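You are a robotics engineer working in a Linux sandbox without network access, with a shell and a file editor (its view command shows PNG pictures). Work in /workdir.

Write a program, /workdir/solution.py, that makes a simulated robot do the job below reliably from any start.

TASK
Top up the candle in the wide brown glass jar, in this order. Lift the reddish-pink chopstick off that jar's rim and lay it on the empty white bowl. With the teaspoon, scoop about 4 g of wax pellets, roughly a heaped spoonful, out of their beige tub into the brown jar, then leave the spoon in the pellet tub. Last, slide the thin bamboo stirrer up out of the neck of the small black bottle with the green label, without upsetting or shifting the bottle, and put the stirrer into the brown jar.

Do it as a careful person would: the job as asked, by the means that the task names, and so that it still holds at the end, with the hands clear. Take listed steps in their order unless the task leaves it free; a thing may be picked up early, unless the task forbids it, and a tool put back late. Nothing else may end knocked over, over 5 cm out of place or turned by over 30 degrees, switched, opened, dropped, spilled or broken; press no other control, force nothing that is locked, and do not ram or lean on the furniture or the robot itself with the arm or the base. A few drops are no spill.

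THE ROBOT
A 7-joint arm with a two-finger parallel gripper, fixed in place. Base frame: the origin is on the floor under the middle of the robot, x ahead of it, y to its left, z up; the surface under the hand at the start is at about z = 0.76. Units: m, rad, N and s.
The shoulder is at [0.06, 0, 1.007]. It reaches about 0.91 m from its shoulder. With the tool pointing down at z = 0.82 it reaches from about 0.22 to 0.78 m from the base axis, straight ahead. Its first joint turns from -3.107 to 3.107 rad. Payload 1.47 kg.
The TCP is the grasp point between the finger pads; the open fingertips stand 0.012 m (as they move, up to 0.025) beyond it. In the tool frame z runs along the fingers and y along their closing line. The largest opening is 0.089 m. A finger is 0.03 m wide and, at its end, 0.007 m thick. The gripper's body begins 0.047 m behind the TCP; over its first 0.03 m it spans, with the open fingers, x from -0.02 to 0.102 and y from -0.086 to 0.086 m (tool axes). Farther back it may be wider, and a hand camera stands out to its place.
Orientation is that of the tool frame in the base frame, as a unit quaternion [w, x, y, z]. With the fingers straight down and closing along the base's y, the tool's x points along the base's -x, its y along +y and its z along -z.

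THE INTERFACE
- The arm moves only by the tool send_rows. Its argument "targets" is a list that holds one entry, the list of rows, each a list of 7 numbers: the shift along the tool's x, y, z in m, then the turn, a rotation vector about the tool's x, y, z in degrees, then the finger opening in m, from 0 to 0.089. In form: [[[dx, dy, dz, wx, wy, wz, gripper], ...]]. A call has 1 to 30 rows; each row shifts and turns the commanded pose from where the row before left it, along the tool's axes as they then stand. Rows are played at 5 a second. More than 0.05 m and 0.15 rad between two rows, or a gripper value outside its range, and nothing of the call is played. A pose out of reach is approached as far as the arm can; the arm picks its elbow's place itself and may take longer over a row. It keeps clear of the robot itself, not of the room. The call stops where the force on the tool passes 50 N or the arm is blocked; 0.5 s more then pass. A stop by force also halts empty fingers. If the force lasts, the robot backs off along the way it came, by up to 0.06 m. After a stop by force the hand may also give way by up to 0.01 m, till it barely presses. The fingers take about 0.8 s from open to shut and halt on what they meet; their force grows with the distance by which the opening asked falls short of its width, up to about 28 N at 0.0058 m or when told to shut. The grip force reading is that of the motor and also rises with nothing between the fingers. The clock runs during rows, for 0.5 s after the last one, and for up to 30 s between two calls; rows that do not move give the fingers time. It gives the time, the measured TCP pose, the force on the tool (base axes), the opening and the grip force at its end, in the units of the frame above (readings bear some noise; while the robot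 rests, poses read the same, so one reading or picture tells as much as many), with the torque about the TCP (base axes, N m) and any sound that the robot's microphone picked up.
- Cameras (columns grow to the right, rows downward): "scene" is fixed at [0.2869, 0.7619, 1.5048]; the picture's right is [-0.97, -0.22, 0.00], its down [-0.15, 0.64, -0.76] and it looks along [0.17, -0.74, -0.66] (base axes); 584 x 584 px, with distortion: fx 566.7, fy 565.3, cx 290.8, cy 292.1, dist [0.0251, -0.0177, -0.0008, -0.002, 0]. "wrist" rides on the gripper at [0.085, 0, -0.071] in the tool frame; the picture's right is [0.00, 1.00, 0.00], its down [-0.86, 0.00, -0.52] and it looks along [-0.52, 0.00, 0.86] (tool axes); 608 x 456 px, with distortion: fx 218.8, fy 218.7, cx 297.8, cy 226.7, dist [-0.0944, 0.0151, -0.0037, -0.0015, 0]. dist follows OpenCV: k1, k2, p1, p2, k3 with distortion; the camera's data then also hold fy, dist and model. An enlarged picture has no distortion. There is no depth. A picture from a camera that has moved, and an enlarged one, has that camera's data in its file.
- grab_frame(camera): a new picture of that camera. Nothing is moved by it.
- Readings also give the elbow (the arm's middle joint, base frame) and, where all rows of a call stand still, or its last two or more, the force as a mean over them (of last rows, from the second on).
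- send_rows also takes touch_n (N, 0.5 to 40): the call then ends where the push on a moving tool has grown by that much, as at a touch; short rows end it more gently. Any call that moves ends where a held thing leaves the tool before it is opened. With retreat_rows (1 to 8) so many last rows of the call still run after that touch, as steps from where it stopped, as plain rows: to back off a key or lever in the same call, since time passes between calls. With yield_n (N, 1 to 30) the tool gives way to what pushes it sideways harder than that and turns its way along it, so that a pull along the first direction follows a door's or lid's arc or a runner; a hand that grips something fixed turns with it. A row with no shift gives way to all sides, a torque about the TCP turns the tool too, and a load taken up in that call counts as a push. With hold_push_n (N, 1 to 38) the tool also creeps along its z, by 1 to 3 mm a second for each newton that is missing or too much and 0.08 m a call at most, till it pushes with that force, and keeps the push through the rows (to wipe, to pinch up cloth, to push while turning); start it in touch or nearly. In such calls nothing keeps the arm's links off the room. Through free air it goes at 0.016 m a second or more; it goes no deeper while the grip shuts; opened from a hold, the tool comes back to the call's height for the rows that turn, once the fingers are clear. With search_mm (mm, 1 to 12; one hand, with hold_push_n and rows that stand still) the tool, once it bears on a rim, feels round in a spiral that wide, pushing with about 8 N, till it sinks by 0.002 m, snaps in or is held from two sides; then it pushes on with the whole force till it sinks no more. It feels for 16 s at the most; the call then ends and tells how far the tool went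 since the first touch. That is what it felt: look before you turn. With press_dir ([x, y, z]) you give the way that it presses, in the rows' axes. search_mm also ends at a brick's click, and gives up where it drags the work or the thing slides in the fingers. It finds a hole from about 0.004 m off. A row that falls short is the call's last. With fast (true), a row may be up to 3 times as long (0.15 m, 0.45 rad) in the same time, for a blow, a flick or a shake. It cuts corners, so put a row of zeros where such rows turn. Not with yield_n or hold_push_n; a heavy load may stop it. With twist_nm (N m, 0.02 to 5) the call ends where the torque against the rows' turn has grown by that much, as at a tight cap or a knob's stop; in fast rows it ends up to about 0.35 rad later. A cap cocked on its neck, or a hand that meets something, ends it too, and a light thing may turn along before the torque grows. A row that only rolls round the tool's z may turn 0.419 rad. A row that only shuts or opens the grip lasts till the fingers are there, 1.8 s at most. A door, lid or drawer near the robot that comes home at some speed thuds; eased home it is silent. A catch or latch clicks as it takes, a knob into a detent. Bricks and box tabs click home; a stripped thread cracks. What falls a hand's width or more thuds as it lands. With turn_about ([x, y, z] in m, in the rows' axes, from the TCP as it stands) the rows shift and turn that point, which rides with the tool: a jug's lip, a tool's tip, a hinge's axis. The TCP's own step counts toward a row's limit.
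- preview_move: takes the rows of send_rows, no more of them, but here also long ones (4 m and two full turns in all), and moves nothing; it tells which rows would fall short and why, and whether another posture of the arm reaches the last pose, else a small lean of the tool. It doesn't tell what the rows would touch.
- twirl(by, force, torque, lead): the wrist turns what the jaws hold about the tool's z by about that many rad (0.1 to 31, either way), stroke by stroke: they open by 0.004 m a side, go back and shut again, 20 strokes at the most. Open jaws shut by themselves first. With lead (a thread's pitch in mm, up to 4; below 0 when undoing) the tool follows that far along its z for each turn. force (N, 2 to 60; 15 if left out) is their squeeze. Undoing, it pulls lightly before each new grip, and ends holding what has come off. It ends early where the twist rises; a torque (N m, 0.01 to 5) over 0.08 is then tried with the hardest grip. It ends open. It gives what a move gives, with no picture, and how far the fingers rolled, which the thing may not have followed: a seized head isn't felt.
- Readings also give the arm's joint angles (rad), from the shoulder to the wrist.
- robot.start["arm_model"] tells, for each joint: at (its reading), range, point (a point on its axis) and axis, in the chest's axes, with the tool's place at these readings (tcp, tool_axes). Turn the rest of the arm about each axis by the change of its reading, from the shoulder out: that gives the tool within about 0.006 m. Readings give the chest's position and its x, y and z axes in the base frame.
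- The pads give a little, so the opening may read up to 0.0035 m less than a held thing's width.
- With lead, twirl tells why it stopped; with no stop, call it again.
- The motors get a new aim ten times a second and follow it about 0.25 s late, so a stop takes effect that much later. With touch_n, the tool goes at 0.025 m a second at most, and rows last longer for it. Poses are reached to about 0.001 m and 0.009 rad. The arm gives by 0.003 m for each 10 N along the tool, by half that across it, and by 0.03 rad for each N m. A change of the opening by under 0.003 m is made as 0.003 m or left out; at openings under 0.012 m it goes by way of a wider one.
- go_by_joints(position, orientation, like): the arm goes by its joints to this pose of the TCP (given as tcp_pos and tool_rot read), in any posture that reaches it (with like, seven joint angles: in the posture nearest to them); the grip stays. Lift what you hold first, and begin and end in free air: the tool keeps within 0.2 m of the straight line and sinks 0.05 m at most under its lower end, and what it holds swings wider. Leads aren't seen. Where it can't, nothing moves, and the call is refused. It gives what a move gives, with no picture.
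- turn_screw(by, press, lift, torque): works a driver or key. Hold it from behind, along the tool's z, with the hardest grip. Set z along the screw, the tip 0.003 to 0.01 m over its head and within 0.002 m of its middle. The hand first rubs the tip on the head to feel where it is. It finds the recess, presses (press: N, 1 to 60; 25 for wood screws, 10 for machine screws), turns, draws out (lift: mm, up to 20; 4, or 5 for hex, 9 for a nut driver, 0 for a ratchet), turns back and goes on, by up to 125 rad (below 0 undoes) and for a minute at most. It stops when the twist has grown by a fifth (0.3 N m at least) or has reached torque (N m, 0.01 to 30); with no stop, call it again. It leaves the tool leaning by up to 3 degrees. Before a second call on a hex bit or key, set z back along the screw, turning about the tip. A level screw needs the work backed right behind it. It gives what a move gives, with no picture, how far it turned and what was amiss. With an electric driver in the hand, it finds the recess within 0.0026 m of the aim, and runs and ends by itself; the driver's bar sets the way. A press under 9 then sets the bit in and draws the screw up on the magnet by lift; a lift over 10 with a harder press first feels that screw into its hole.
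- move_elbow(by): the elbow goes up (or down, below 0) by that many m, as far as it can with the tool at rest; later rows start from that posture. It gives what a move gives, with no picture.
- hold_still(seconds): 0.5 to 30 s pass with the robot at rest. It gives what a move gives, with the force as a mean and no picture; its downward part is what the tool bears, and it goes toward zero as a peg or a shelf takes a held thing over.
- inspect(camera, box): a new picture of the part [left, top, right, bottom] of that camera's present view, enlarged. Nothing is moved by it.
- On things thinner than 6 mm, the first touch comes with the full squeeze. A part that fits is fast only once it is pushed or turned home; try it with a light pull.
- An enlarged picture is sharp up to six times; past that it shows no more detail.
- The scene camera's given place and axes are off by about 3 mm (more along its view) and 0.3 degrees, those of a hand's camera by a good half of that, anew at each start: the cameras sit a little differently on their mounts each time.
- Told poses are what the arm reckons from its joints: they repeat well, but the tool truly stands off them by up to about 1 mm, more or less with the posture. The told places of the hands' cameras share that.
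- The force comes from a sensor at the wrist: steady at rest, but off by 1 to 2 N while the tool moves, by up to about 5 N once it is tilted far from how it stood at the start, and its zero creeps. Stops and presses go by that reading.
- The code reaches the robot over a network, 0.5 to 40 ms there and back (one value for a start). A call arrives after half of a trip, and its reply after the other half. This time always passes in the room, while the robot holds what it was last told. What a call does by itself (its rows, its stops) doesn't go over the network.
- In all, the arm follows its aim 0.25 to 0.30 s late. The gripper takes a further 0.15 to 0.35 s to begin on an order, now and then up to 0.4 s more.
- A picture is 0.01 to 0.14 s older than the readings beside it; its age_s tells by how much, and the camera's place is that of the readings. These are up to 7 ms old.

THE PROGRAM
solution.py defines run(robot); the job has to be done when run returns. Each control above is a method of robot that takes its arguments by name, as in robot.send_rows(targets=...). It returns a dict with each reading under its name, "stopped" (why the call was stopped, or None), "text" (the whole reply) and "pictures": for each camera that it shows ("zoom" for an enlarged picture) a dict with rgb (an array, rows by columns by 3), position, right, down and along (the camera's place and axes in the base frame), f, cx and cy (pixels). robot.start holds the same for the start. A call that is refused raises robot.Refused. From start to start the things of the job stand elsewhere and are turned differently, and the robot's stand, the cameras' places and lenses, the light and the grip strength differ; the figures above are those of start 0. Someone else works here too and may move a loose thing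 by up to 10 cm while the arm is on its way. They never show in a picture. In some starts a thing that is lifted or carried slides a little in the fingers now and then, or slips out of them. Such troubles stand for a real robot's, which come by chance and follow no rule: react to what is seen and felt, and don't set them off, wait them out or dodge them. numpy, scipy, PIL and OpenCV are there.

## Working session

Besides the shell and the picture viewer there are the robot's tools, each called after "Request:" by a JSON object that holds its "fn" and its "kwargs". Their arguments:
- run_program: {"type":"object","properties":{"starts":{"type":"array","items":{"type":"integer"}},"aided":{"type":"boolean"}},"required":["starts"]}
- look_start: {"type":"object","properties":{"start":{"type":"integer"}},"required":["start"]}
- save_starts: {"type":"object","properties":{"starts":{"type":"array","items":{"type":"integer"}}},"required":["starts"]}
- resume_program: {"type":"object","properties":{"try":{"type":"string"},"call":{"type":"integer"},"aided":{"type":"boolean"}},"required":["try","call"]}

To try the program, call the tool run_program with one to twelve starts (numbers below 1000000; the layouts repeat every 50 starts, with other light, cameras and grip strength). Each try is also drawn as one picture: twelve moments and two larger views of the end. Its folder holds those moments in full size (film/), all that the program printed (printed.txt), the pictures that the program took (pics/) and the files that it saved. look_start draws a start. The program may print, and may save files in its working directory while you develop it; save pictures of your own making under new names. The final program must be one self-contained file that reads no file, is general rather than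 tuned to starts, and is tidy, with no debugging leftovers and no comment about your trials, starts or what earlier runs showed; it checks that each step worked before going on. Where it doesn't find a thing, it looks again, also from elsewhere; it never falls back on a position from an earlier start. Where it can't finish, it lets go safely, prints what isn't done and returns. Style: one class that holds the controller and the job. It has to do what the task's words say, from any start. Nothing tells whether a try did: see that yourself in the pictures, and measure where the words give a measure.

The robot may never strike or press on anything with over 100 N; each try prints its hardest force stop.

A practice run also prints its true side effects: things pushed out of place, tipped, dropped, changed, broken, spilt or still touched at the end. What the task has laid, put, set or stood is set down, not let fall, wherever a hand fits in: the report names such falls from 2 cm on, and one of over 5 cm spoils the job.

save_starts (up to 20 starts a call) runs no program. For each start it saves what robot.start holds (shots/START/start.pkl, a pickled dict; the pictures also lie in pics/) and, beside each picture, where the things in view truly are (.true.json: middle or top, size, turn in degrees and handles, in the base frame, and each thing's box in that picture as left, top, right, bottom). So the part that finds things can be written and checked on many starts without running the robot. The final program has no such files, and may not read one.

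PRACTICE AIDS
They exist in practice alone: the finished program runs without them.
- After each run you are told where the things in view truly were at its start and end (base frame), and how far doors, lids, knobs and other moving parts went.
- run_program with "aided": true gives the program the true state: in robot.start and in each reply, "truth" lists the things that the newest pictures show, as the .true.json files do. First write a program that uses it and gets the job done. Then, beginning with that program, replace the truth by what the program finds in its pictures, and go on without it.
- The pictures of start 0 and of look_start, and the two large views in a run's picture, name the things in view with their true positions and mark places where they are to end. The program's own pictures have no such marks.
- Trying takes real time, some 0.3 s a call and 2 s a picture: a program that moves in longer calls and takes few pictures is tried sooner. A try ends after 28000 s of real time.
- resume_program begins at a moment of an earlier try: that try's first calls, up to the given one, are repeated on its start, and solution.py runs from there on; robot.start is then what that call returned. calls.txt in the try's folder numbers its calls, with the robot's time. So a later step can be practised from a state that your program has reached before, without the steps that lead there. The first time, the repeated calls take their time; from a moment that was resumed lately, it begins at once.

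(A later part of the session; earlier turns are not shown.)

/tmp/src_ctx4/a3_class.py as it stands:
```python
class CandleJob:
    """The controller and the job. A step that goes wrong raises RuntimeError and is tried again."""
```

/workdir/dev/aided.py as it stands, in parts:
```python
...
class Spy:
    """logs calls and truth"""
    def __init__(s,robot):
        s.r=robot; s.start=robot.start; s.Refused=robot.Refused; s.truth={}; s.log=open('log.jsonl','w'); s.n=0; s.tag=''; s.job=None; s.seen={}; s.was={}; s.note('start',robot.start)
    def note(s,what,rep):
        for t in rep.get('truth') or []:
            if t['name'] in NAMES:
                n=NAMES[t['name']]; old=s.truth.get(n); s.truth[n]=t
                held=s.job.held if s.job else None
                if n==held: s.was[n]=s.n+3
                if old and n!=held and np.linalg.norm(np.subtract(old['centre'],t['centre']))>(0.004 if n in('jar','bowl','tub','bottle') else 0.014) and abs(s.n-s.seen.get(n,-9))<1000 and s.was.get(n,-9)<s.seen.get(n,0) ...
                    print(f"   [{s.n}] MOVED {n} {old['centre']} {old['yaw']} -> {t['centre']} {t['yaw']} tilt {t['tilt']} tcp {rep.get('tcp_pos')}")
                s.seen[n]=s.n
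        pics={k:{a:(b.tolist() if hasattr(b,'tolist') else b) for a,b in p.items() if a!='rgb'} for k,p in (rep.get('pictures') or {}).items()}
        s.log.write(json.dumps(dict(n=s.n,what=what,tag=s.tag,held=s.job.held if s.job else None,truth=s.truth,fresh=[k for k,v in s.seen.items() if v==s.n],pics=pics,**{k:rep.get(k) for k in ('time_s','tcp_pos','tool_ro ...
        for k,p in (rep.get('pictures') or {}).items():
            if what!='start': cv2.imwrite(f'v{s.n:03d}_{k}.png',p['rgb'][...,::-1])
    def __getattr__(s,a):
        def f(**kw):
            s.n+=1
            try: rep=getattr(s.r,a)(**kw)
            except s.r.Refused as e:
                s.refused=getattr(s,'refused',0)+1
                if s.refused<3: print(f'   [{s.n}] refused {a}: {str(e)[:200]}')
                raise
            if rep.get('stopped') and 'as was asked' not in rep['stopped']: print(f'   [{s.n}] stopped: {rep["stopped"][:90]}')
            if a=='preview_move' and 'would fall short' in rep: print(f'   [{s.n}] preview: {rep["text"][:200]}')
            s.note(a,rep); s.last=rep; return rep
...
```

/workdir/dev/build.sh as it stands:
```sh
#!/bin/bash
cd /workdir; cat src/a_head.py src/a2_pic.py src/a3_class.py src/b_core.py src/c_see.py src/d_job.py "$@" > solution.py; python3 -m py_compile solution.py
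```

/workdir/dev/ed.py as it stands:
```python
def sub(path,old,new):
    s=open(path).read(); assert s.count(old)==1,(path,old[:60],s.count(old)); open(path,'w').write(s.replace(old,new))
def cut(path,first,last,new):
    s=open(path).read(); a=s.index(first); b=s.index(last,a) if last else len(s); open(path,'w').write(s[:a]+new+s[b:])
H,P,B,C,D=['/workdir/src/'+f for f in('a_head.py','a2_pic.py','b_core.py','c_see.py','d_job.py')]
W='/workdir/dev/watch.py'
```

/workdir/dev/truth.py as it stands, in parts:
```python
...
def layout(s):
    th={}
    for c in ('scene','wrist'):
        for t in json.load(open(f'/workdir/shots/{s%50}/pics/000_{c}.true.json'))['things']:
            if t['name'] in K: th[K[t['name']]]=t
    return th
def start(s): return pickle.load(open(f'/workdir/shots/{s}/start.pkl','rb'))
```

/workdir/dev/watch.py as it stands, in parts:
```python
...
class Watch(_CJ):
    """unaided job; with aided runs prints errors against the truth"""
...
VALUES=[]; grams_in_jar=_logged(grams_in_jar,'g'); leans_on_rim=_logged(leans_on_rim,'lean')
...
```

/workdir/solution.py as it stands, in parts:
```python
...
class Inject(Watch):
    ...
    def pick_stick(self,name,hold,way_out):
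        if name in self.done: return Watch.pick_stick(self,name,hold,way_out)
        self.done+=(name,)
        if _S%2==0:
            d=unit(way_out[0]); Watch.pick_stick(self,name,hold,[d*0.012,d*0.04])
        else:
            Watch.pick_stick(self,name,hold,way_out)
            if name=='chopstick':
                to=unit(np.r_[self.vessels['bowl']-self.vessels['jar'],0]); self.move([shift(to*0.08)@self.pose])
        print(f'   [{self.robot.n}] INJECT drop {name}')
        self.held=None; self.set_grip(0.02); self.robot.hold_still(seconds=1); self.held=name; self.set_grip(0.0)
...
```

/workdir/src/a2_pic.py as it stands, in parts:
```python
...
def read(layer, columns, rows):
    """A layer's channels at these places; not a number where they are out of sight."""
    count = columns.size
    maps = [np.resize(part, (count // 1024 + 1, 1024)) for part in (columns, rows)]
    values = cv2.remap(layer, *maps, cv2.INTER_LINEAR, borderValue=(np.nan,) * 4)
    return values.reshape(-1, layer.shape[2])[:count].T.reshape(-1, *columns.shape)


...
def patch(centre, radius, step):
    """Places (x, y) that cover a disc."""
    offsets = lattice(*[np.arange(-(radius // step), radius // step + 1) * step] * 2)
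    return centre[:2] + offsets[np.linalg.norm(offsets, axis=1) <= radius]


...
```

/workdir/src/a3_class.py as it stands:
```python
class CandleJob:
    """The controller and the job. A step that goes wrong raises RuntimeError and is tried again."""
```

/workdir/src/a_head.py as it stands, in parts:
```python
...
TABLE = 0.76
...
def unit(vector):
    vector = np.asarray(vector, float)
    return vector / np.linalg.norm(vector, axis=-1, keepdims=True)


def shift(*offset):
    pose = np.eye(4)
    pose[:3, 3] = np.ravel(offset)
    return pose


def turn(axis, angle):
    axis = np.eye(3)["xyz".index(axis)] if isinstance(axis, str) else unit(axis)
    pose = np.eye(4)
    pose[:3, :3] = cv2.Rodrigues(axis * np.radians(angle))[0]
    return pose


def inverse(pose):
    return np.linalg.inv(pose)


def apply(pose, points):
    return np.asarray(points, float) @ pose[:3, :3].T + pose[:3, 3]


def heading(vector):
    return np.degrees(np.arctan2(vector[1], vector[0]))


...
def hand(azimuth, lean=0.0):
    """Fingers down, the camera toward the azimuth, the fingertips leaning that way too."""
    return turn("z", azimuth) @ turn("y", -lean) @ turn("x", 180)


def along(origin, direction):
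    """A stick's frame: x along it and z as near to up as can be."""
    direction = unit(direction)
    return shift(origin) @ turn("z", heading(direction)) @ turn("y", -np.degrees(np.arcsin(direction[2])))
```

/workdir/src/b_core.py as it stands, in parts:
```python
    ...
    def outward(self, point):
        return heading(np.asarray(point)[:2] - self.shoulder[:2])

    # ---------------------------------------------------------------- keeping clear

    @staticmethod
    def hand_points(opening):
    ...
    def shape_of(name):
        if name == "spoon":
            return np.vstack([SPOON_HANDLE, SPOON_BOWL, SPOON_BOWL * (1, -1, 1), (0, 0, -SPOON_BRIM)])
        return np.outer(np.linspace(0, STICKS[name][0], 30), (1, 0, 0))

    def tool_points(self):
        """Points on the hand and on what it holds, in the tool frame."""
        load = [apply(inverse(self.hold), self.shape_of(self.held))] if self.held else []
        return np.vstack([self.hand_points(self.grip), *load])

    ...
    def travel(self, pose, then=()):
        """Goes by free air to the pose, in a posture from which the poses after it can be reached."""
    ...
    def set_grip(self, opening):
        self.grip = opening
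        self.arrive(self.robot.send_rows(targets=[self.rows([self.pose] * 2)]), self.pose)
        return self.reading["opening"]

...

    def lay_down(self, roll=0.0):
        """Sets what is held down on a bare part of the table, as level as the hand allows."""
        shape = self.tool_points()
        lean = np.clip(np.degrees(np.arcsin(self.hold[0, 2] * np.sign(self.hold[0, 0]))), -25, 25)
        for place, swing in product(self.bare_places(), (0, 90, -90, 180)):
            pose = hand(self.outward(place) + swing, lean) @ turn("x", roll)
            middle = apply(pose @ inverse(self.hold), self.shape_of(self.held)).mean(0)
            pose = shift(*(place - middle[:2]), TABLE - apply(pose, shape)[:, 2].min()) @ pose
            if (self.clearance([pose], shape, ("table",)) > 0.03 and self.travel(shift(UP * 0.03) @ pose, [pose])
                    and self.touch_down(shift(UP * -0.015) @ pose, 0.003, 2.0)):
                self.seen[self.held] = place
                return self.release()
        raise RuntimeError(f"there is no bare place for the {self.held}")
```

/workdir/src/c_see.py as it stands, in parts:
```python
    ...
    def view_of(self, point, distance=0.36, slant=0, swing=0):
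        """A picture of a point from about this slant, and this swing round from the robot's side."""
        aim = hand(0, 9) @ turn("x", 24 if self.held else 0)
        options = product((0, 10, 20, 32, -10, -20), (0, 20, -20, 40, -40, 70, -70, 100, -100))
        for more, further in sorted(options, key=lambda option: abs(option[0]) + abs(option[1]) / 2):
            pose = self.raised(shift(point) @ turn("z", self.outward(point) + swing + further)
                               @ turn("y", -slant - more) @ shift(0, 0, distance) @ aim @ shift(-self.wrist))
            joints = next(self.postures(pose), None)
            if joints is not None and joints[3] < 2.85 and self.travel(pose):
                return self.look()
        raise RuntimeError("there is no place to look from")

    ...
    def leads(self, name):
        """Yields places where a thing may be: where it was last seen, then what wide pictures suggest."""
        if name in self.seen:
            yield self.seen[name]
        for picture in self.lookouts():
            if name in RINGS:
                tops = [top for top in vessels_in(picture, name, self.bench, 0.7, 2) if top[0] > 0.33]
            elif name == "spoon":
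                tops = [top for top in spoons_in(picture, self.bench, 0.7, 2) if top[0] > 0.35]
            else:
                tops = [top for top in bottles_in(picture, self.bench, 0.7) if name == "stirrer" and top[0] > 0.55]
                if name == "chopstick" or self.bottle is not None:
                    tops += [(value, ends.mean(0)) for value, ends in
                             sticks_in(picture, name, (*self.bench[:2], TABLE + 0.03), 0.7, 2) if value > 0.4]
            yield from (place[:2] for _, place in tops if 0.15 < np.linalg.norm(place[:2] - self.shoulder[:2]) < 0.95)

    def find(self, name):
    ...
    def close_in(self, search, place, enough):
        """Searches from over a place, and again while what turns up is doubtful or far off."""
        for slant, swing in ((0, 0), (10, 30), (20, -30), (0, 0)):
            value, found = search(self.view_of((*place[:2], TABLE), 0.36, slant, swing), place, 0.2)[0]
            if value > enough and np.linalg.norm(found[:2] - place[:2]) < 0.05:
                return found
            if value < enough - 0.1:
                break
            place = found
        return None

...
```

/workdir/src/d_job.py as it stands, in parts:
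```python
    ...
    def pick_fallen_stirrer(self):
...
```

```bash
cd /workdir; python3 - <<'E'
exec(open('dev/ed.py').read())
sub('/workdir/dev/aided.py',"s.refused=getattr(s,'refused',0)+1","s.refused+=1")
sub('/workdir/dev/aided.py',"s.n=0; s.tag=''","s.n=0; s.refused=0; s.tag=''")
import json
for l in open('runs/022_start44/log.jsonl'):
    d=json.loads(l)
    if d['n']>=78: print(d['n'],d['what'][:6],d['tag'],d['held'],d['tcp_pos'],d['time_s'],d['joint angles'] if d['what'][:2]=='go' else '',(d['stopped'] or '')[:40])
E
```

```text
78 send_r find spoon None [0.8251, 0.3393, 0.9986] 110.8  
79 send_r find spoon None [0.7878, 0.3317, 1.0317] 112.6  
80 go_by_ find jar None [0.5404, 0.1244, 1.0372] 114.1 [0.262, -0.072, -0.009, 1.965, -0.003, 1.082, 0.002] 
81 grab_f find jar None None None  
82 go_by_ find tub None [0.2324, 0.0009, 1.0367] 116.5 [0.007, -1.29, -0.003, 2.704, 0.0, 1.573, -0.002] 
83 grab_f find tub None None None  
84 go_by_ find spoon None [0.6801, 0.3387, 1.0197] 120.6 [0.49, 0.572, 0.014, 1.213, -0.009, 1.023, 0.005] 
85 grab_f find spoon None None None  
86 go_by_ find spoon None [0.8016, 0.3248, 0.9995] 123.7 [0.295, 1.014, 0.03, 0.649, 0.506, 1.012, -0.927] 
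87 grab_f find spoon None None None  
88 go_by_ find spoon None [0.8261, 0.3756, 0.9989] 127.3 [0.504, 0.963, -0.052, 0.89, -0.339, 0.475, 0.49] 
89 grab_f find spoon None None None  
90 send_r find spoon None [0.8264, 0.3751, 0.9987] 130.7  
91 send_r find spoon None [0.7897, 0.3658, 1.0315] 132.2  
92 go_by_ find jar None [0.5406, 0.124, 1.0378] 133.9 [0.232, -0.068, 0.019, 1.958, 0.002, 1.091, -0.002] 
93 grab_f find jar None None None  
94 go_by_ find tub None [0.2321, 0.0012, 1.037] 136.2 [0.007, -1.302, 0.002, 2.709, 0.0, 1.571, 0.003] 
95 grab_f find tub None None None  
96 go_by_ find spoon None [0.6804, 0.339, 1.0202] 140.4 [0.487, 0.576, 0.019, 1.203, -0.016, 1.031, 0.007] 
97 grab_f find spoon None None None  
98 go_by_ find spoon None [0.801, 0.3253, 0.9995] 143.6 [0.3, 1.016, 0.016, 0.644, 0.52, 1.019, -0.932] 
99 grab_f find spoon None None None  
100 go_by_ find spoon None [0.8251, 0.4042, 0.9978] 147.3 [0.536, 1.065, -0.058, 0.714, -0.29, 0.55, 0.449] 
101 grab_f find spoon None None None  
102 send_r find spoon None [0.8249, 0.4037, 0.9986] 150.6  
103 send_r find spoon None [0.7887, 0.3938, 1.0306] 152.2  
104 go_by_ find jar None [0.5406, 0.1242, 1.0373] 153.9 [0.262, -0.07, -0.009, 1.96, 0.0, 1.089, -0.002] 
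105 grab_f find jar None None None  
106 go_by_ find tub None [0.2312, 0.0007, 1.037] 156.2 [0.003, -1.299, 0.0, 2.705, 0.002, 1.576, 0.0] 
107 grab_f find tub None None None  
108 go_by_ find spoon None [0.6804, 0.3394, 1.0201] 160.3 [0.497, 0.579, 0.007, 1.197, -0.007, 1.037, 0.005] 
109 grab_f find spoon None None None  
110 go_by_ find spoon None [0.4591, -0.0465, 1.1774] 163.3 [-0.112, -0.48, -0.005, 2.0, 0.005, 1.288, -0.003] 
111 grab_f find spoon None None None  
112 go_by_ find spoon None [0.1996, 0.2127, 1.0367] 166.3 [0.963, -0.951, 0.019, 2.606, 0.016, 1.326, -0.016] 
113 grab_f find spoon None None None  
114 send_r find spoon None [0.2003, 0.2126, 1.0369] 168.4  
115 go_by_ find spoon None [0.2713, 0.2266, 0.9963] 170.7 [0.778, -0.593, -0.016, 2.496, 0.082, 1.222, -1.391] 
116 previe find spoon None None None  
117 send_r find spoon None [0.2699, 0.2258, 0.8558] 172.2  
118 grab_f confirm spoon None None None  
119 send_r  None [0.2705, 0.2261, 0.8008] 175.3  
120 grab_f confirm spoon None None None  
121 send_r  None [0.2707, 0.2261, 0.7928] 176.5  
122 send_r  None [0.2711, 0.2262, 0.7862] 178.4  stopped in row 7: the force on the tool 
123 send_r  None [0.271, 0.2262, 0.7862] 179.2  
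124 send_r  None [0.271, 0.2262, 0.7863] 180.7  
125 send_r  spoon [0.2706, 0.226, 0.7966] 181.9  
126 send_r  spoon [0.2701, 0.226, 0.9061] 183.6  
127 grab_f hold spoon spoon None None  
128 send_r  spoon [0.27, 0.226, 0.9972] 185.1  
129 go_by_  spoon [0.3153, 0.1043, 0.9967] 188.8 [0.429, -0.747, 0.017, 2.592, -0.07, 1.26, 1.169] 
130 previe  spoon None None  
131 send_r  spoon [0.3154, 0.1047, 0.9248] 189.9  
132 grab_f hold spoon spoon None None  
133 send_r  spoon [0.315, 0.1045, 1.001] 191.2  
134 go_by_  spoon [0.3144, 0.1051, 0.9971] 192.1 [0.49, -0.77, 0.01, 2.611, -0.138, 1.25, 1.243] 
135 previe  spoon None None  
136 send_r  spoon [0.3136, 0.1046, 0.9246] 193.2  
137 grab_f hold spoon spoon None None  
138 grab_f moved tub spoon None None  
139 send_r  spoon [0.2784, 0.0238, 0.9122] 197.7  
140 send_r  spoon [0.2867, 0.0156, 0.8698] 204.2  
141 send_r  spoon [0.2626, 0.0379, 0.908] 208.4  
142 send_r  spoon [0.5676, 0.1859, 0.9085] 214.9  
143 grab_f moved jar spoon None None  
144 send_r  spoon [0.5714, 0.1564, 0.938] 222.0  
145 send_r  spoon [0.5723, 0.1527, 0.9408] 223.9  
146 hold_s  spoon [0.5725, 0.1527, 0.9407] 225.5  
147 send_r  spoon [0.5681, 0.1848, 0.909] 229.6  
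148 send_r grams spoon [0.5675, 0.1856, 0.9968] 230.8  
149 go_by_ grams spoon [0.5328, 0.1516, 1.013] 233.2 [0.283, -0.024, -0.148, 2.007, 0.483, 1.103, -0.363] 
150 grab_f grams spoon None None  
151 previe  spoon None None  
152 send_r  spoon [0.2779, -0.0961, 0.925] 238.5  
153 grab_f hold spoon spoon None None  
154 send_r  spoon [0.2782, -0.0964, 1.0018] 239.7  
```

View /workdir/runs/022_start43/film.png

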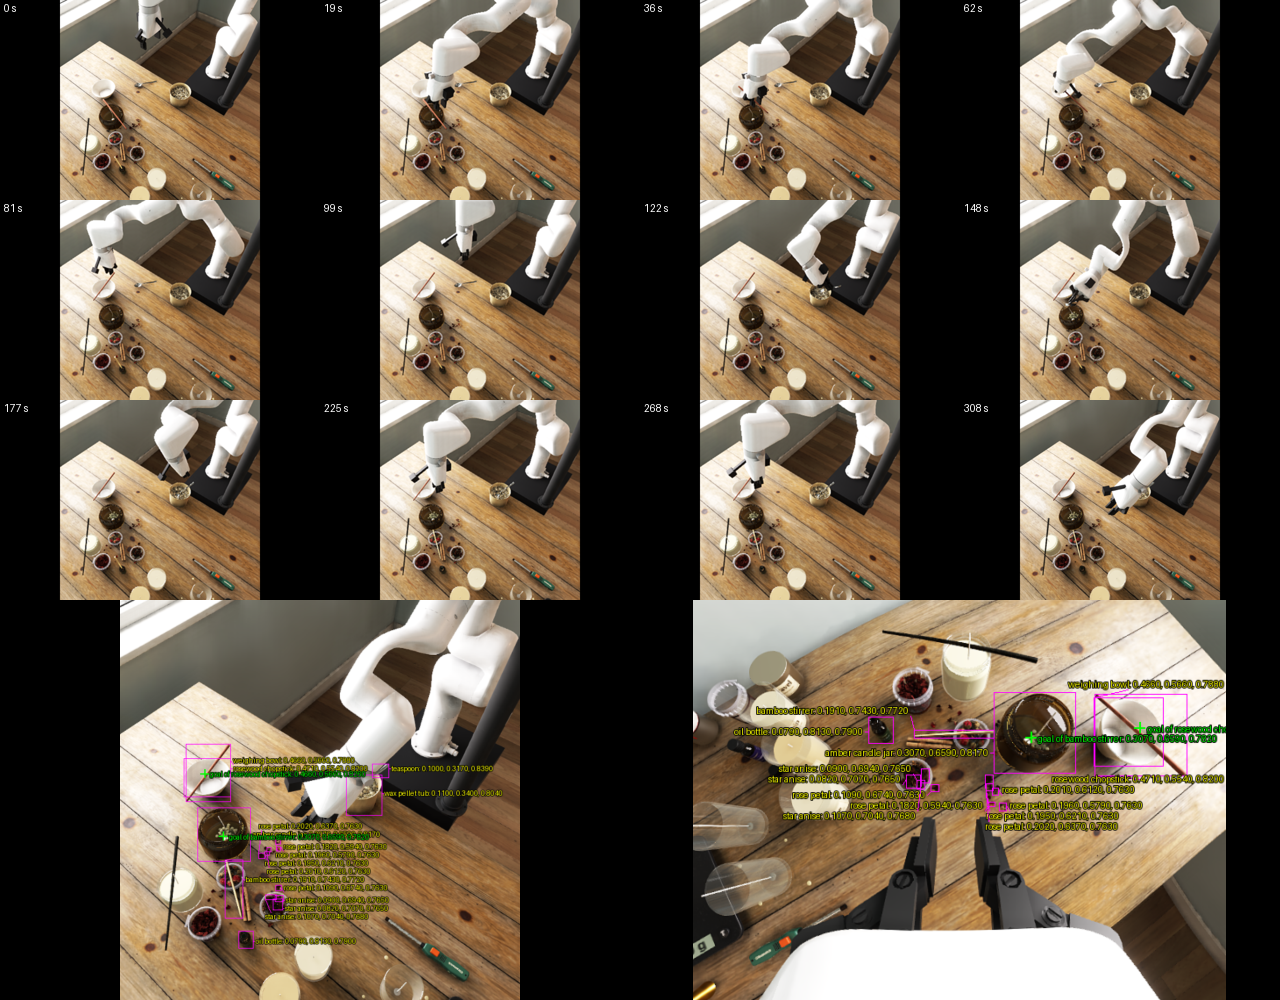

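```bash
cd /workdir; cat dev/fake.py; cat dev/t6.py | head -40; cat dev/pv.py | head -30
```

```text
# offline dry run of the planners with a kinematic fake robot
import sys,time,io,contextlib,os
sys.path.insert(0,'/workdir/dev'); from truth import *
src=''.join(open('/workdir/'+f).read() for f in ('src/a_head.py','src/a2_pic.py','src/a3_class.py','src/b_core.py','src/c_see.py','src/d_job.py'))
exec(src)
def dry(s):
    st=start(s); L=layout(s); j=CandleJob(type('R',(),{'start':st})())
    j.vessels={k:np.array(L[k]['centre'][:2]) for k in OUTLINES}; j.bottle=np.array(L['bottle']['centre'][:2])
    t=L['chopstick']; d=turn('z',t['yaw'])[:3,0]; j.sticks['chopstick']=along(t['centre']-d*0.1075,d)
    t=L['stirrer']; d=turn('z',t['yaw'])[:3,:3]@[-np.cos(np.radians(79)),0,np.sin(np.radians(79))]; j.sticks['stirrer']=along(t['centre']-d*0.075,d)
    out=[f'{s:2d}']; tilt=lambda p: round(np.degrees(np.arccos(-p[2,2])))
    def pick(name,hold,ready,way): j.hold=hold; j.pose=way[-1]; j.held=name; out.append(f'{name} s{hold[0,3]:.3f} tilt{tilt(ready)}')
    j.pick_stick=pick
    try:
        t0=time.time(); j.pick_chopstick(); p=next(j.chopstick_places(j.hold)); out.append(f'lay tilt{tilt(p)} rot{gap(p,j.pose)[1]:.0f} t{time.time()-t0:.1f}|'); j.sticks['chopstick']=p@inverse(j.hold); j.held=None
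        sp=L['spoon']; j.spoon=shift(*sp['centre'][:2],0.77)@turn('z',sp['yaw'])@shift(0.047,0,0)
        j.hold=shift(SPOON_GRIP,0,0.0014-SPOON_BRIM)@hand(0,5)@shift(0,0,-FINGER_TIP); g=j.spoon@j.hold
        qs=[q for q in j.postures(j.raised(g)) if j.follow(q,[g]) is not None]
        out.append(f"spoon n{len(qs)} clr{j.clearance([shift(UP*0.07)@g,g],j.hand_points(AJAR),('table',))*1000:.0f}")
        t0=time.time(); az,tip=next(j.spoon_routes()); o=j.outward(j.vessels['jar'])
        out.append(f"az{az-tip[0]:.0f} tip{tip[0]-o:.0f},{tip[1]},{tip[2]} t{time.time()-t0:.1f}|")
        t0=time.time(); j.pick_stirrer(); p=next(j.stirrer_places(j.hold)); out.append(f"put tilt{tilt(p[-1])} rise{np.degrees(np.arcsin((p[-1]@inverse(j.hold))[2,0])):.0f} t{time.time()-t0:.1f}")
    except (RuntimeError,StopIteration) as e: out.append('FAIL '+repr(e))
    print(*out,flush=True)
    return j
for s in map(int,sys.argv[1:]): j=dry(s)
print('scoop clr',[round(j.clearance(j.holding(j.in_tub(0,SCOOP[k:k+2])),j.hand_points(0.008),('jar','bowl'))*1000,1) for k in range(9)]) if 0 else None
from pv import *
import random
bad=0;tot=0
for s in range(int(sys.argv[1]),50,2):
    j=CandleJob(type('R',(),{'start':start(s)})()); t=layout(s)
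    for n in('jar','tub','bowl'): j.vessels[n]=np.array(t[n]['centre'][:2])
    msg=''
    for lean,pitch,slide in [(5,0,0),(-5,0,0),(15,0,0),(5,15,0),(5,25,-.004),(5,-10,0),(5,0,-.008),(5,0,.008),(-5,12,-.008)]:
        hold=shift(SPOON_GRIP-slide,0,0)@turn('y',-pitch)@shift(0,0,.0019-SPOON_BRIM)@hand(0,lean)@shift(0,0,-FINGER_TIP)
        j.hold=hold; j.held='spoon'; t0=time.time()
        r=next(j.spoon_routes(),None); tot+=1
        if r is None: bad+=1; msg+=f' {(lean,pitch,slide)}'
    if msg: print(s,msg,flush=True)
print(bad,tot)
import sys,time; sys.path.insert(0,'/workdir/dev')
from data import *; from truth import layout,start,K
exec(''.join(open('/workdir/src/'+f).read() for f in ('a_head.py','a2_pic.py','a3_class.py','b_core.py','c_see.py','d_job.py')))
def shots(cam,S=range(50)):
    for s in S:
        st=start(s); p=dict(st['pictures'][cam]); p['file']=f'/workdir/shots/{s}/pics/000_{cam}.png'
        yield f'{cam}{s}',p,dict(truth=layout(s),tag=cam,tcp_pos=st['tcp_pos'],tool_rot=st['tool_rot'],opening=st['opening'],held=None)
def visible(p,c,m=25):
    u,v=project(p,np.array(c,float)[None]); H,W=p['rgb'].shape[:2]
    return m<u[0]<W-m and m<v[0]<(H-m if p['f']>300 else 300)
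J=CandleJob(type('R',(),{'start':start(0)})())
import functools,re
@functools.cache
def camerr(s): return CandleJob(type('R',(),{'start':start(s)})()).camera_error
def prep(p,e,mask=True):
    p=develop(p); J.reading=e; J.held=None
    s=int(re.search(r'(?:start|shots/)(\d+)',p['file']).group(1))
    if 'scene' not in p['file'] and s<50: p['position']=p['position']+J.measured_pose()[:3,:3]@camerr(s)
    if mask and (p['f']<300): J.blank_hand(p)
    return p
def bench(lab):
    s=int(''.join(c for c in lab.split(':')[0].split('start')[-1] if c.isdigit())); sc=start(s%50)['pictures']['scene']
    return np.array(sc['position'])+np.array(sc['along'])*(TABLE-sc['position'][2])/sc['along'][2]
import warnings; warnings.simplefilter('ignore')
def true_ends(t,name):
    T=t[name]; c=np.array(T['centre']); L=STICKS[name][0]
    if name=='chopstick': d=turn('z',T['yaw'])[:3,0]
    else:
        o=[turn('z',T['yaw'])[:3,:3]@np.array([s*np.cos(np.radians(T['tilt'])),0,np.sin(np.radians(abs(T['tilt'])))]) for s in(1,-1)]
        d=max(o,key=lambda d:d[:2]@(c[:2]-np.array(t['bottle']['centre'][:2])))
```

```bash
cd /workdir; python3 - <<'E'
exec(open('dev/ed.py').read())
sub(C,"""        options = product((0, 10, 20, 32, -10, -20), (0, 20, -20, 40, -40, 70, -70, 100, -100))""","""        options = product((0, 10, 20, 32, 45, -10, -20), (0, 20, -20, 40, -40, 70, -70, 100, -100))""")
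sub(C,"""            yield from (place[:2] for _, place in tops if 0.15 < np.linalg.norm(place[:2] - self.shoulder[:2]) < 0.95)
""","""            yield from (place[:2] for _, place in tops if self.within_reach(place))
""")
sub(C,"""            if value > enough and np.linalg.norm(found[:2] - place[:2]) < 0.05:
                return found
            if value < enough - 0.1:
                break
""","""            if value < enough - 0.1 or not self.within_reach(found):
                break
            if value > enough and np.linalg.norm(found[:2] - place[:2]) < 0.05:
                return found
""")
sub(B,"""        return heading(np.asarray(point)[:2] - self.shoulder[:2])
""","""        return heading(np.asarray(point)[:2] - self.shoulder[:2])

    def within_reach(self, place):
        return 0.15 < np.linalg.norm(place[:2] - self.shoulder[:2]) < 0.92
""")
sub(B,"""0.006)


    def lay_down""","""0.006)

    def lay_down""")
E
cat > dev/t9.py <<'E'
from pv import *
D={}
for s in range(50):
    j=CandleJob(type('R',(),{'start':start(s)})()); t=layout(s)
    for n in('jar','tub','bowl','bottle','spoon','chopstick'): D.setdefault(n,[]).append(np.linalg.norm(np.array(t[n]['centre'][:2])-j.shoulder[:2]))
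    D.setdefault('sh',[]).append(j.shoulder[2])
print({k:(round(min(v),3),round(max(v),3)) for k,v in D.items()})
for s in (np.argmin(D['sh']),np.argmax(D['sh'])):
    j=CandleJob(type('R',(),{'start':start(int(s))})()); j.travel=lambda pose: True; j.look=lambda: 1; bad=[]
    for d in (0.15,0.2,0.3,0.8,0.88,0.92,0.96):
        for slant,swing in ((0,0),(10,30),(20,-30),(30,60),(42,40),(12,-50)):
            try: j.view_of((*(j.shoulder[:2]+d*unit((1,.5))),TABLE),0.36,slant,swing)
            except RuntimeError: bad.append((d,slant,swing))
    print(s,bad)
# fallen stirrer
ok=0;tot=0
for s in range(0,50,7):
    j=CandleJob(type('R',(),{'start':start(s)})()); t=layout(s)
    for n in('jar','tub','bowl'): j.vessels[n]=np.array(t[n]['centre'][:2])
    j.bottle=np.array(t['bottle']['centre'][:2]); r=[]
    for az in (0,45,90,135):
        d=turn('z',az)[:3,0]; j.sticks['stirrer']=along(np.r_[t['spoon']['centre'][:2],TABLE+.0025]-d*.075,d); j.pick_stick=lambda *a: None
        try: j.pick_fallen_stirrer(); r.append(1)
        except RuntimeError: r.append(0)
    print(s,r)
E
cd dev; OMP_NUM_THREADS=1 timeout 550 python3 t9.py
```

```text
{'jar': (np.float64(0.551), np.float64(0.751)), 'tub': (np.float64(0.23), np.float64(0.666)), 'bowl': (np.float64(0.537), np.float64(0.834)), 'bottle': (np.float64(0.704), np.float64(0.864)), 'spoon': (np.float64(0.212), np.float64(0.551)), 'chopstick': (np.float64(0.543), np.float64(0.737)), 'sh': (np.float64(1.007), np.float64(1.007))}
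0 []
7 []
0 [1, 1, 1, 1]
7 [1, 1, 1, 1]
14 [1, 1, 1, 1]
21 [1, 1, 1, 1]
28 [0, 0, 1, 0]
35 [1, 1, 1, 1]
42 [1, 1, 1, 1]
49 [1, 1, 1, 1]
```

```bash
cd /workdir; sed -i 's/self.shoulder\[:2\]) < 0.92/self.shoulder[:2]) < 0.95/' src/b_core.py
cat > dev/inject.py <<'E'

class Inject(Watch):
    done=()
    def pick_stick(self,name,hold,way_out):
        if name in self.done: return Watch.pick_stick(self,name,hold,way_out)
        self.done+=(name,)
        Watch.pick_stick(self,name,hold,way_out)
        c=np.mean([self.vessels[k] for k in ('jar','tub')],0)
        things=[*self.vessels.values(), np.array(self.robot.truth.get('spoon',{'centre':[9,9]})['centre'][:2])]
        c=max(patch(c,0.1,0.01),key=lambda p:min(np.linalg.norm(p-t) for t in things)-2*max(0,np.linalg.norm(p-self.shoulder[:2])-0.55))
        pose=hand(self.outward(c)+30,20); pts=apply(pose,self.tool_points()); mid=apply(pose@inverse(self.hold),self.shape_of(name)).mean(0)
        self.travel(shift(*(c-mid[:2]),TABLE+0.03-pts[:,2].min())@pose)
        print(f'   [{self.robot.n}] INJECT drop {name}')
        self.held=None; self.set_grip(0.02); self.robot.hold_still(seconds=1); self.held=name; self.set_grip(0.0)
def run(robot):
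    spy=Spy(robot); job=Inject(spy); spy.job=job
    job.run(); print(*VALUES,'calls',spy.n,'cpu',round(time.process_time()))
E
dev/build.sh dev/aided.py dev/watch.py dev/inject.py
```

```text
(no output)
```

Request:
{"fn": "run_program", "kwargs": {"starts": [44,45,46], "aided": true}}

```text
start 44: the program ran to its end; ended at 382 s after 261 calls; force stops 0; side effects: none; picture: runs/023_start44/film.png
truly, at the start (base frame, m): rosewood chopstick middle [0.602, 0.166, 0.843], turned 77.0 degrees; weighing bowl middle [0.699, -0.037, 0.788], turned -71.0 degrees; teaspoon middle [0.266, 0.232, 0.767], turned 122.0 degrees; wax pellet tub middle [0.304, 0.0, 0.804], turned -131.0 degrees; amber candle jar middle [0.609, 0.143, 0.817], turned -90.0 degrees; bamboo stirrer middle [0.762, 0.364, 0.838], turned 78.0 degrees; oil bottle middle [0.763, 0.37, 0.79], turned -102.0 degrees; rose petal middle [0.587, 0.248, 0.763], turned -57.0 degrees
truly, at the end (base frame, m): rosewood chopstick middle [0.695, -0.047, 0.82], turned 60.0 degrees; weighing bowl middle [0.699, -0.037, 0.788], turned -71.0 degrees; teaspoon middle [0.286, -0.01, 0.84], turned 31.0 degrees; wax pellet tub middle [0.305, -0.001, 0.804], turned -131.0 degrees; amber candle jar middle [0.609, 0.143, 0.817], turned -90.0 degrees; bamboo stirrer middle [0.762, 0.364, 0.838], turned 78.0 degrees; oil bottle middle [0.763, 0.37, 0.79], turned -102.0 degrees; rose petal middle [0.562, 0.249, 0.763], turned 11.0 degrees; rose petal middle [0.529, 0.254, 0.763], turned 8.0 degrees; rose petal middle [0.587, 0.248, 0.763], turned -57.0 degrees; rose petal middle [0.571, 0.255, 0.763], turned -80.0 degrees; dark chopstick middle [0.791, 0.188, 0.851], turned 45.0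 degrees; rose bud middle [0.651, 0.224, 0.765], turned -79.0 degrees; rose bud middle [0.676, 0.215, 0.767], turned -115.0 degrees; rose bud middle [0.656, 0.235, 0.766], turned 105.0 degrees; rose bud middle [0.671, 0.229, 0.767], turned 12.0 degrees
truly, parts that move: right table drawer slides from 0 (shut) to 320 (open) mm: 0 at the start, 0 to 0 on the way, 0 at the end
   [26] INJECT drop chopstick
Trying to lay the chopstick on the bowl: the chopstick slipped out of the fingers.
   [87] find spoon 8 calls err [1.  0.6]
   [106] slid [1.500e-03 3.375e+00]
   [127] slid [2.90e-03 9.25e+00]
   [151] find stirrer 8 calls err [-167.  -226.9   -5.7]
Trying to put the stirrer into the jar: the stirrer was moved.
   [177] find stirrer 8 calls err [-164.7 -224.1   -5.5]
Trying to put the stirrer into the jar: the stirrer was moved.
   [203] find stirrer 8 calls err [-167.6 -227.4   -4.8]
Trying to put the stirrer into the jar: the stirrer was moved.
   [229] find stirrer 8 calls err [-162.5 -222.    -6.2]
Trying to put the stirrer into the jar: the stirrer was moved.
   [255] find stirrer 8 calls err [-165.4 -224.5   -5.6]
Trying to put the stirrer into the jar: the stirrer was moved.
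Not done: put the stirrer into the jar.
h0.55 h0.66 h0.65 g4.82 h0.63 h0.62 lean0.58 lean0.20 lean0.35 lean0.26 lean0.20 lean0.34 lean0.21 lean0.17 lean0.37 lean0.26 lean0.22 lean0.41 lean0.23 calls 261 cpu 25

start 45: the program ran to its end; ended at 632 s after 438 calls; force stops 0; side effects: none; picture: runs/023_start45/film.png
truly, at the start (base frame, m): rosewood chopstick middle [0.284, 0.652, 0.843], turned 168.0 degrees; weighing bowl middle [0.485, 0.621, 0.788], turned 165.0 degrees; teaspoon middle [0.069, 0.49, 0.767], turned -35.0 degrees; wax pellet tub middle [0.446, 0.364, 0.804], turned 59.0 degrees; amber candle jar middle [0.307, 0.659, 0.817], turned 0.0 degrees; bamboo stirrer middle [0.085, 0.812, 0.838], turned 168.0 degrees; oil bottle middle [0.079, 0.813, 0.79], turned -12.0 degrees
truly, at the end (base frame, m): rosewood chopstick middle [0.482, 0.608, 0.82], turned 75.0 degrees; weighing bowl middle [0.485, 0.621, 0.788], turned 165.0 degrees; teaspoon middle [0.439, 0.345, 0.839], turned 72.0 degrees; wax pellet tub middle [0.446, 0.364, 0.804], turned 59.0 degrees; amber candle jar middle [0.307, 0.659, 0.817], turned 0.0 degrees; bamboo stirrer middle [0.398, 0.683, 0.762], turned 74.0 degrees; oil bottle middle [0.079, 0.813, 0.79], turned -12.0 degrees; rose petal middle [0.109, 0.674, 0.763], turned -12.0 degrees; star anise middle [0.09, 0.694, 0.765], turned -12.0 degrees; star anise middle [0.068, 0.709, 0.767], turned 17.0 degrees; star anise middle [0.082, 0.707, 0.765], turned -16.0 degrees; star anise middle [0.107, 0.704, 0.768], turned 31.0 degrees; star anise middle [0.091, 0.718, 0.768], turned -8.0 degrees; star anise lid middle [0.086, 0.714, 0.763], turned 0.0 degrees; rose petal middle [0.182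, 0.594, 0.763], turned 96.0 degrees; star anise middle [0.104, 0.715, 0.764], turned -13.0 degrees
truly, parts that move: lighter key slides from 0 (shut) to 4 (open) mm: -0 at the start, -0 to -0 on the way, -0 at the end; kitchen scale tare button slides from 0 (shut) to 2 (open) mm: -0 at the start, -0 to -0 on the way, -0 at the end
   [26] INJECT drop chopstick
Trying to lay the chopstick on the bowl: the chopstick slipped out of the fingers.
   [87] MOVED spoon [0.069, 0.49, 0.767] -35.0 -> [0.108, 0.411, 0.767] -39.0 tilt 18 tcp [0.0623, 0.4931, 0.7998]
Trying to spoon the pellets into the jar: the spoon was moved.
   [99] levelling
   [179] INJECT drop stirrer
Trying to put the stirrer into the jar: the stirrer slipped out of the fingers.
   [224] has_moved jar [ 0. -0.]
   [233] has_moved jar [0. 0.]
   [242] has_moved jar [0. 0.]
   [251] has_moved jar [-0. -0.]
   [255] stopped: stopped in row 3: the held thing left the tool; the commanded pose is now the measured one
Trying to put the stirrer into the jar: the stirrer slipped out of the fingers.
   [285] find stirrer 18 calls err [-235.    50.8    0.5]
Trying to put the stirrer into the jar: the stirrer can't be reached.
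   [315] find stirrer 18 calls err [-233.7   49.9    0.5]
Trying to put the stirrer into the jar: the stirrer can't be reached.
   [375] refused go_by_joints: it found no way there; nothing moved
   [376] refused go_by_joints: it found no way there; nothing moved
   [438] find stirrer 111 calls err [-236.3   50.7    7.3]
Trying to put the stirrer into the jar: the stirrer can't be reached.
Not done: put the stirrer into the jar.
h0.60 h0.59 g4.07 h0.59 lean0.77 lean0.20 lean0.34 lean0.18 lean0.25 lean0.36 lean0.23 lean0.21 lean0.30 lean0.23 lean0.20 lean0.32 lean0.21 calls 438 cpu 55

start 46: the program ran to its end; ended at 318 s after 212 calls; force stops 0; side effects: none; picture: runs/023_start46/film.png
truly, at the start (base frame, m): rosewood chopstick middle [0.602, -0.284, 0.843], turned 77.0 degrees; weighing bowl middle [0.686, -0.475, 0.788], turned 117.0 degrees; teaspoon middle [0.307, -0.172, 0.767], turned 20.0 degrees; wax pellet tub middle [0.284, -0.464, 0.804], turned 23.0 degrees; amber candle jar middle [0.609, -0.307, 0.817], turned -90.0 degrees; bamboo stirrer middle [0.762, -0.086, 0.838], turned 78.0 degrees; oil bottle middle [0.763, -0.08, 0.79], turned -102.0 degrees
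truly, at the end (base frame, m): rosewood chopstick middle [0.672, -0.48, 0.82], turned -165.0 degrees; weighing bowl middle [0.686, -0.475, 0.788], turned 117.0 degrees; teaspoon middle [0.264, -0.457, 0.838], turned -26.0 degrees; wax pellet tub middle [0.284, -0.465, 0.804], turned 23.0 degrees; amber candle jar middle [0.609, -0.307, 0.817], turned -90.0 degrees; bamboo stirrer middle [0.618, -0.3, 0.812], turned -25.0 degrees; oil bottle middle [0.763, -0.08, 0.79], turned -102.0 degrees; rose petal middle [0.562, -0.201, 0.763], turned 11.0 degrees; rose petal middle [0.529, -0.196, 0.763], turned 8.0 degrees; rose petal middle [0.571, -0.195, 0.763], turned -80.0 degrees; rose petal middle [0.587, -0.202, 0.763], turned -57.0 degrees; rose petal middle [0.544, -0.182, 0.763], turned 6.0 degrees; rose bud middle [0.651, -0.226, 0.765], turned -79.0 degrees; rose bud middle [0.66, -0.238, 0.765], turned -78.0 degrees; rose bud middle [0.656, -0.215, 0.766], turned 105.0 degrees; dark chopstick middle [0.791, -0.262, 0.851], turned 45.0 degrees
truly, parts that move: right table drawer slides from 0 (shut) to 320 (open) mm: 0 at the start, 0 to 0 on the way, 0 at the end
   [26] INJECT drop chopstick
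Trying to lay the chopstick on the bowl: the chopstick slipped out of the fingers.
   [81] refused go_by_joints: it found no way there; nothing moved
   [82] refused go_by_joints: it found no way there; nothing moved
   [84] find spoon 7 calls err [ 0.7 -1.4]
   [103] slid [1.000e-03 3.125e+00]
   [159] INJECT drop stirrer
Trying to put the stirrer into the jar: the stirrer slipped out of the fingers.
The job is done.
h0.56 h0.64 h0.62 g3.78 h0.51 lean0.71 lean0.23 lean0.24 lean0.19 lean0.98 calls 212 cpu 18
```

```bash
cd /workdir
cat dev/mont.py; ls runs/023_start44/v1[3-7]*; python3 - <<'E'
import json
for l in open('runs/023_start44/log.jsonl'):
    d=json.loads(l)
    if 136<=d['n']<=162 and d['what'][:2]!='gr': print(d['n'],d['what'][:6],d['tag'],d['held'],d['tcp_pos'])
E
```

```text
import sys
from PIL import Image, ImageDraw
def mont(files,out,cols,size=None,labels=None):
    ims=[Image.open(f).convert('RGB') for f in files]
    if size: ims=[i.resize((size,int(size*i.height/i.width)),Image.LANCZOS) for i in ims]
    w=max(i.width for i in ims);h=max(i.height for i in ims)
    rows=(len(ims)+cols-1)//cols
    M=Image.new('RGB',(w*cols,h*rows))
    d=ImageDraw.Draw(M)
    for k,i in enumerate(ims):
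        M.paste(i,((k%cols)*w,(k//cols)*h))
        d.text(((k%cols)*w+3,(k//cols)*h+3),labels[k] if labels else files[k][-28:],fill=(255,0,255))
    M.save(out)
if __name__=='__main__':
    mont(sys.argv[4:],sys.argv[1],int(sys.argv[2]),int(sys.argv[3]) or None)
runs/023_start44/v130_wrist.png
runs/023_start44/v131_wrist.png
runs/023_start44/v139_wrist.png
runs/023_start44/v141_wrist.png
runs/023_start44/v143_wrist.png
runs/023_start44/v145_wrist.png
runs/023_start44/v147_wrist.png
runs/023_start44/v149_wrist.png
runs/023_start44/v151_wrist.png
runs/023_start44/v156_wrist.png
runs/023_start44/v161_wrist.png
runs/023_start44/v163_wrist.png
runs/023_start44/v165_wrist.png
runs/023_start44/v167_wrist.png
runs/023_start44/v169_wrist.png
runs/023_start44/v171_wrist.png
runs/023_start44/v173_wrist.png
runs/023_start44/v175_wrist.png
runs/023_start44/v177_wrist.png
136 send_r  None [0.2946, -0.0038, 0.9065]
137 send_r find tub None [0.295, -0.0039, 0.9981]
138 go_by_ find tub None [0.2316, 0.0012, 1.0366]
140 go_by_ leans tub None [0.2328, 0.0004, 1.0068]
142 go_by_ find jar None [0.5408, 0.1256, 1.0375]
144 go_by_ find stirrer None [0.446, 0.03, 0.998]
146 go_by_ find stirrer None [0.4518, -0.0391, 0.9979]
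148 go_by_ find stirrer None [0.3919, 0.2107, 0.9981]
150 go_by_ find stirrer None [0.4519, -0.0396, 0.9985]
152 send_r  None [0.4519, -0.0392, 0.9984]
153 go_by_  None [0.5393, 0.1044, 1.0016]
154 previe  None None
155 send_r  None [0.5395, 0.104, 0.936]
157 send_r confirm stirrer None [0.5391, 0.104, 0.936]
158 send_r confirm stirrer None [0.5044, 0.0871, 0.9669]
159 send_r find jar None [0.5044, 0.0873, 1.002]
160 go_by_ find jar None [0.5404, 0.1242, 1.0372]
162 go_by_ leans jar None [0.5402, 0.1241, 1.0069]
```

```bash
cd /workdir; R=runs/023_start44; python3 dev/mont.py dev/m1.png 3 520 $R/v145_wrist.png $R/v147_wrist.png $R/v149_wrist.png $R/v156_wrist.png $R/v163_wrist.png $R/v165_wrist.png
```

```text
(no output)
```

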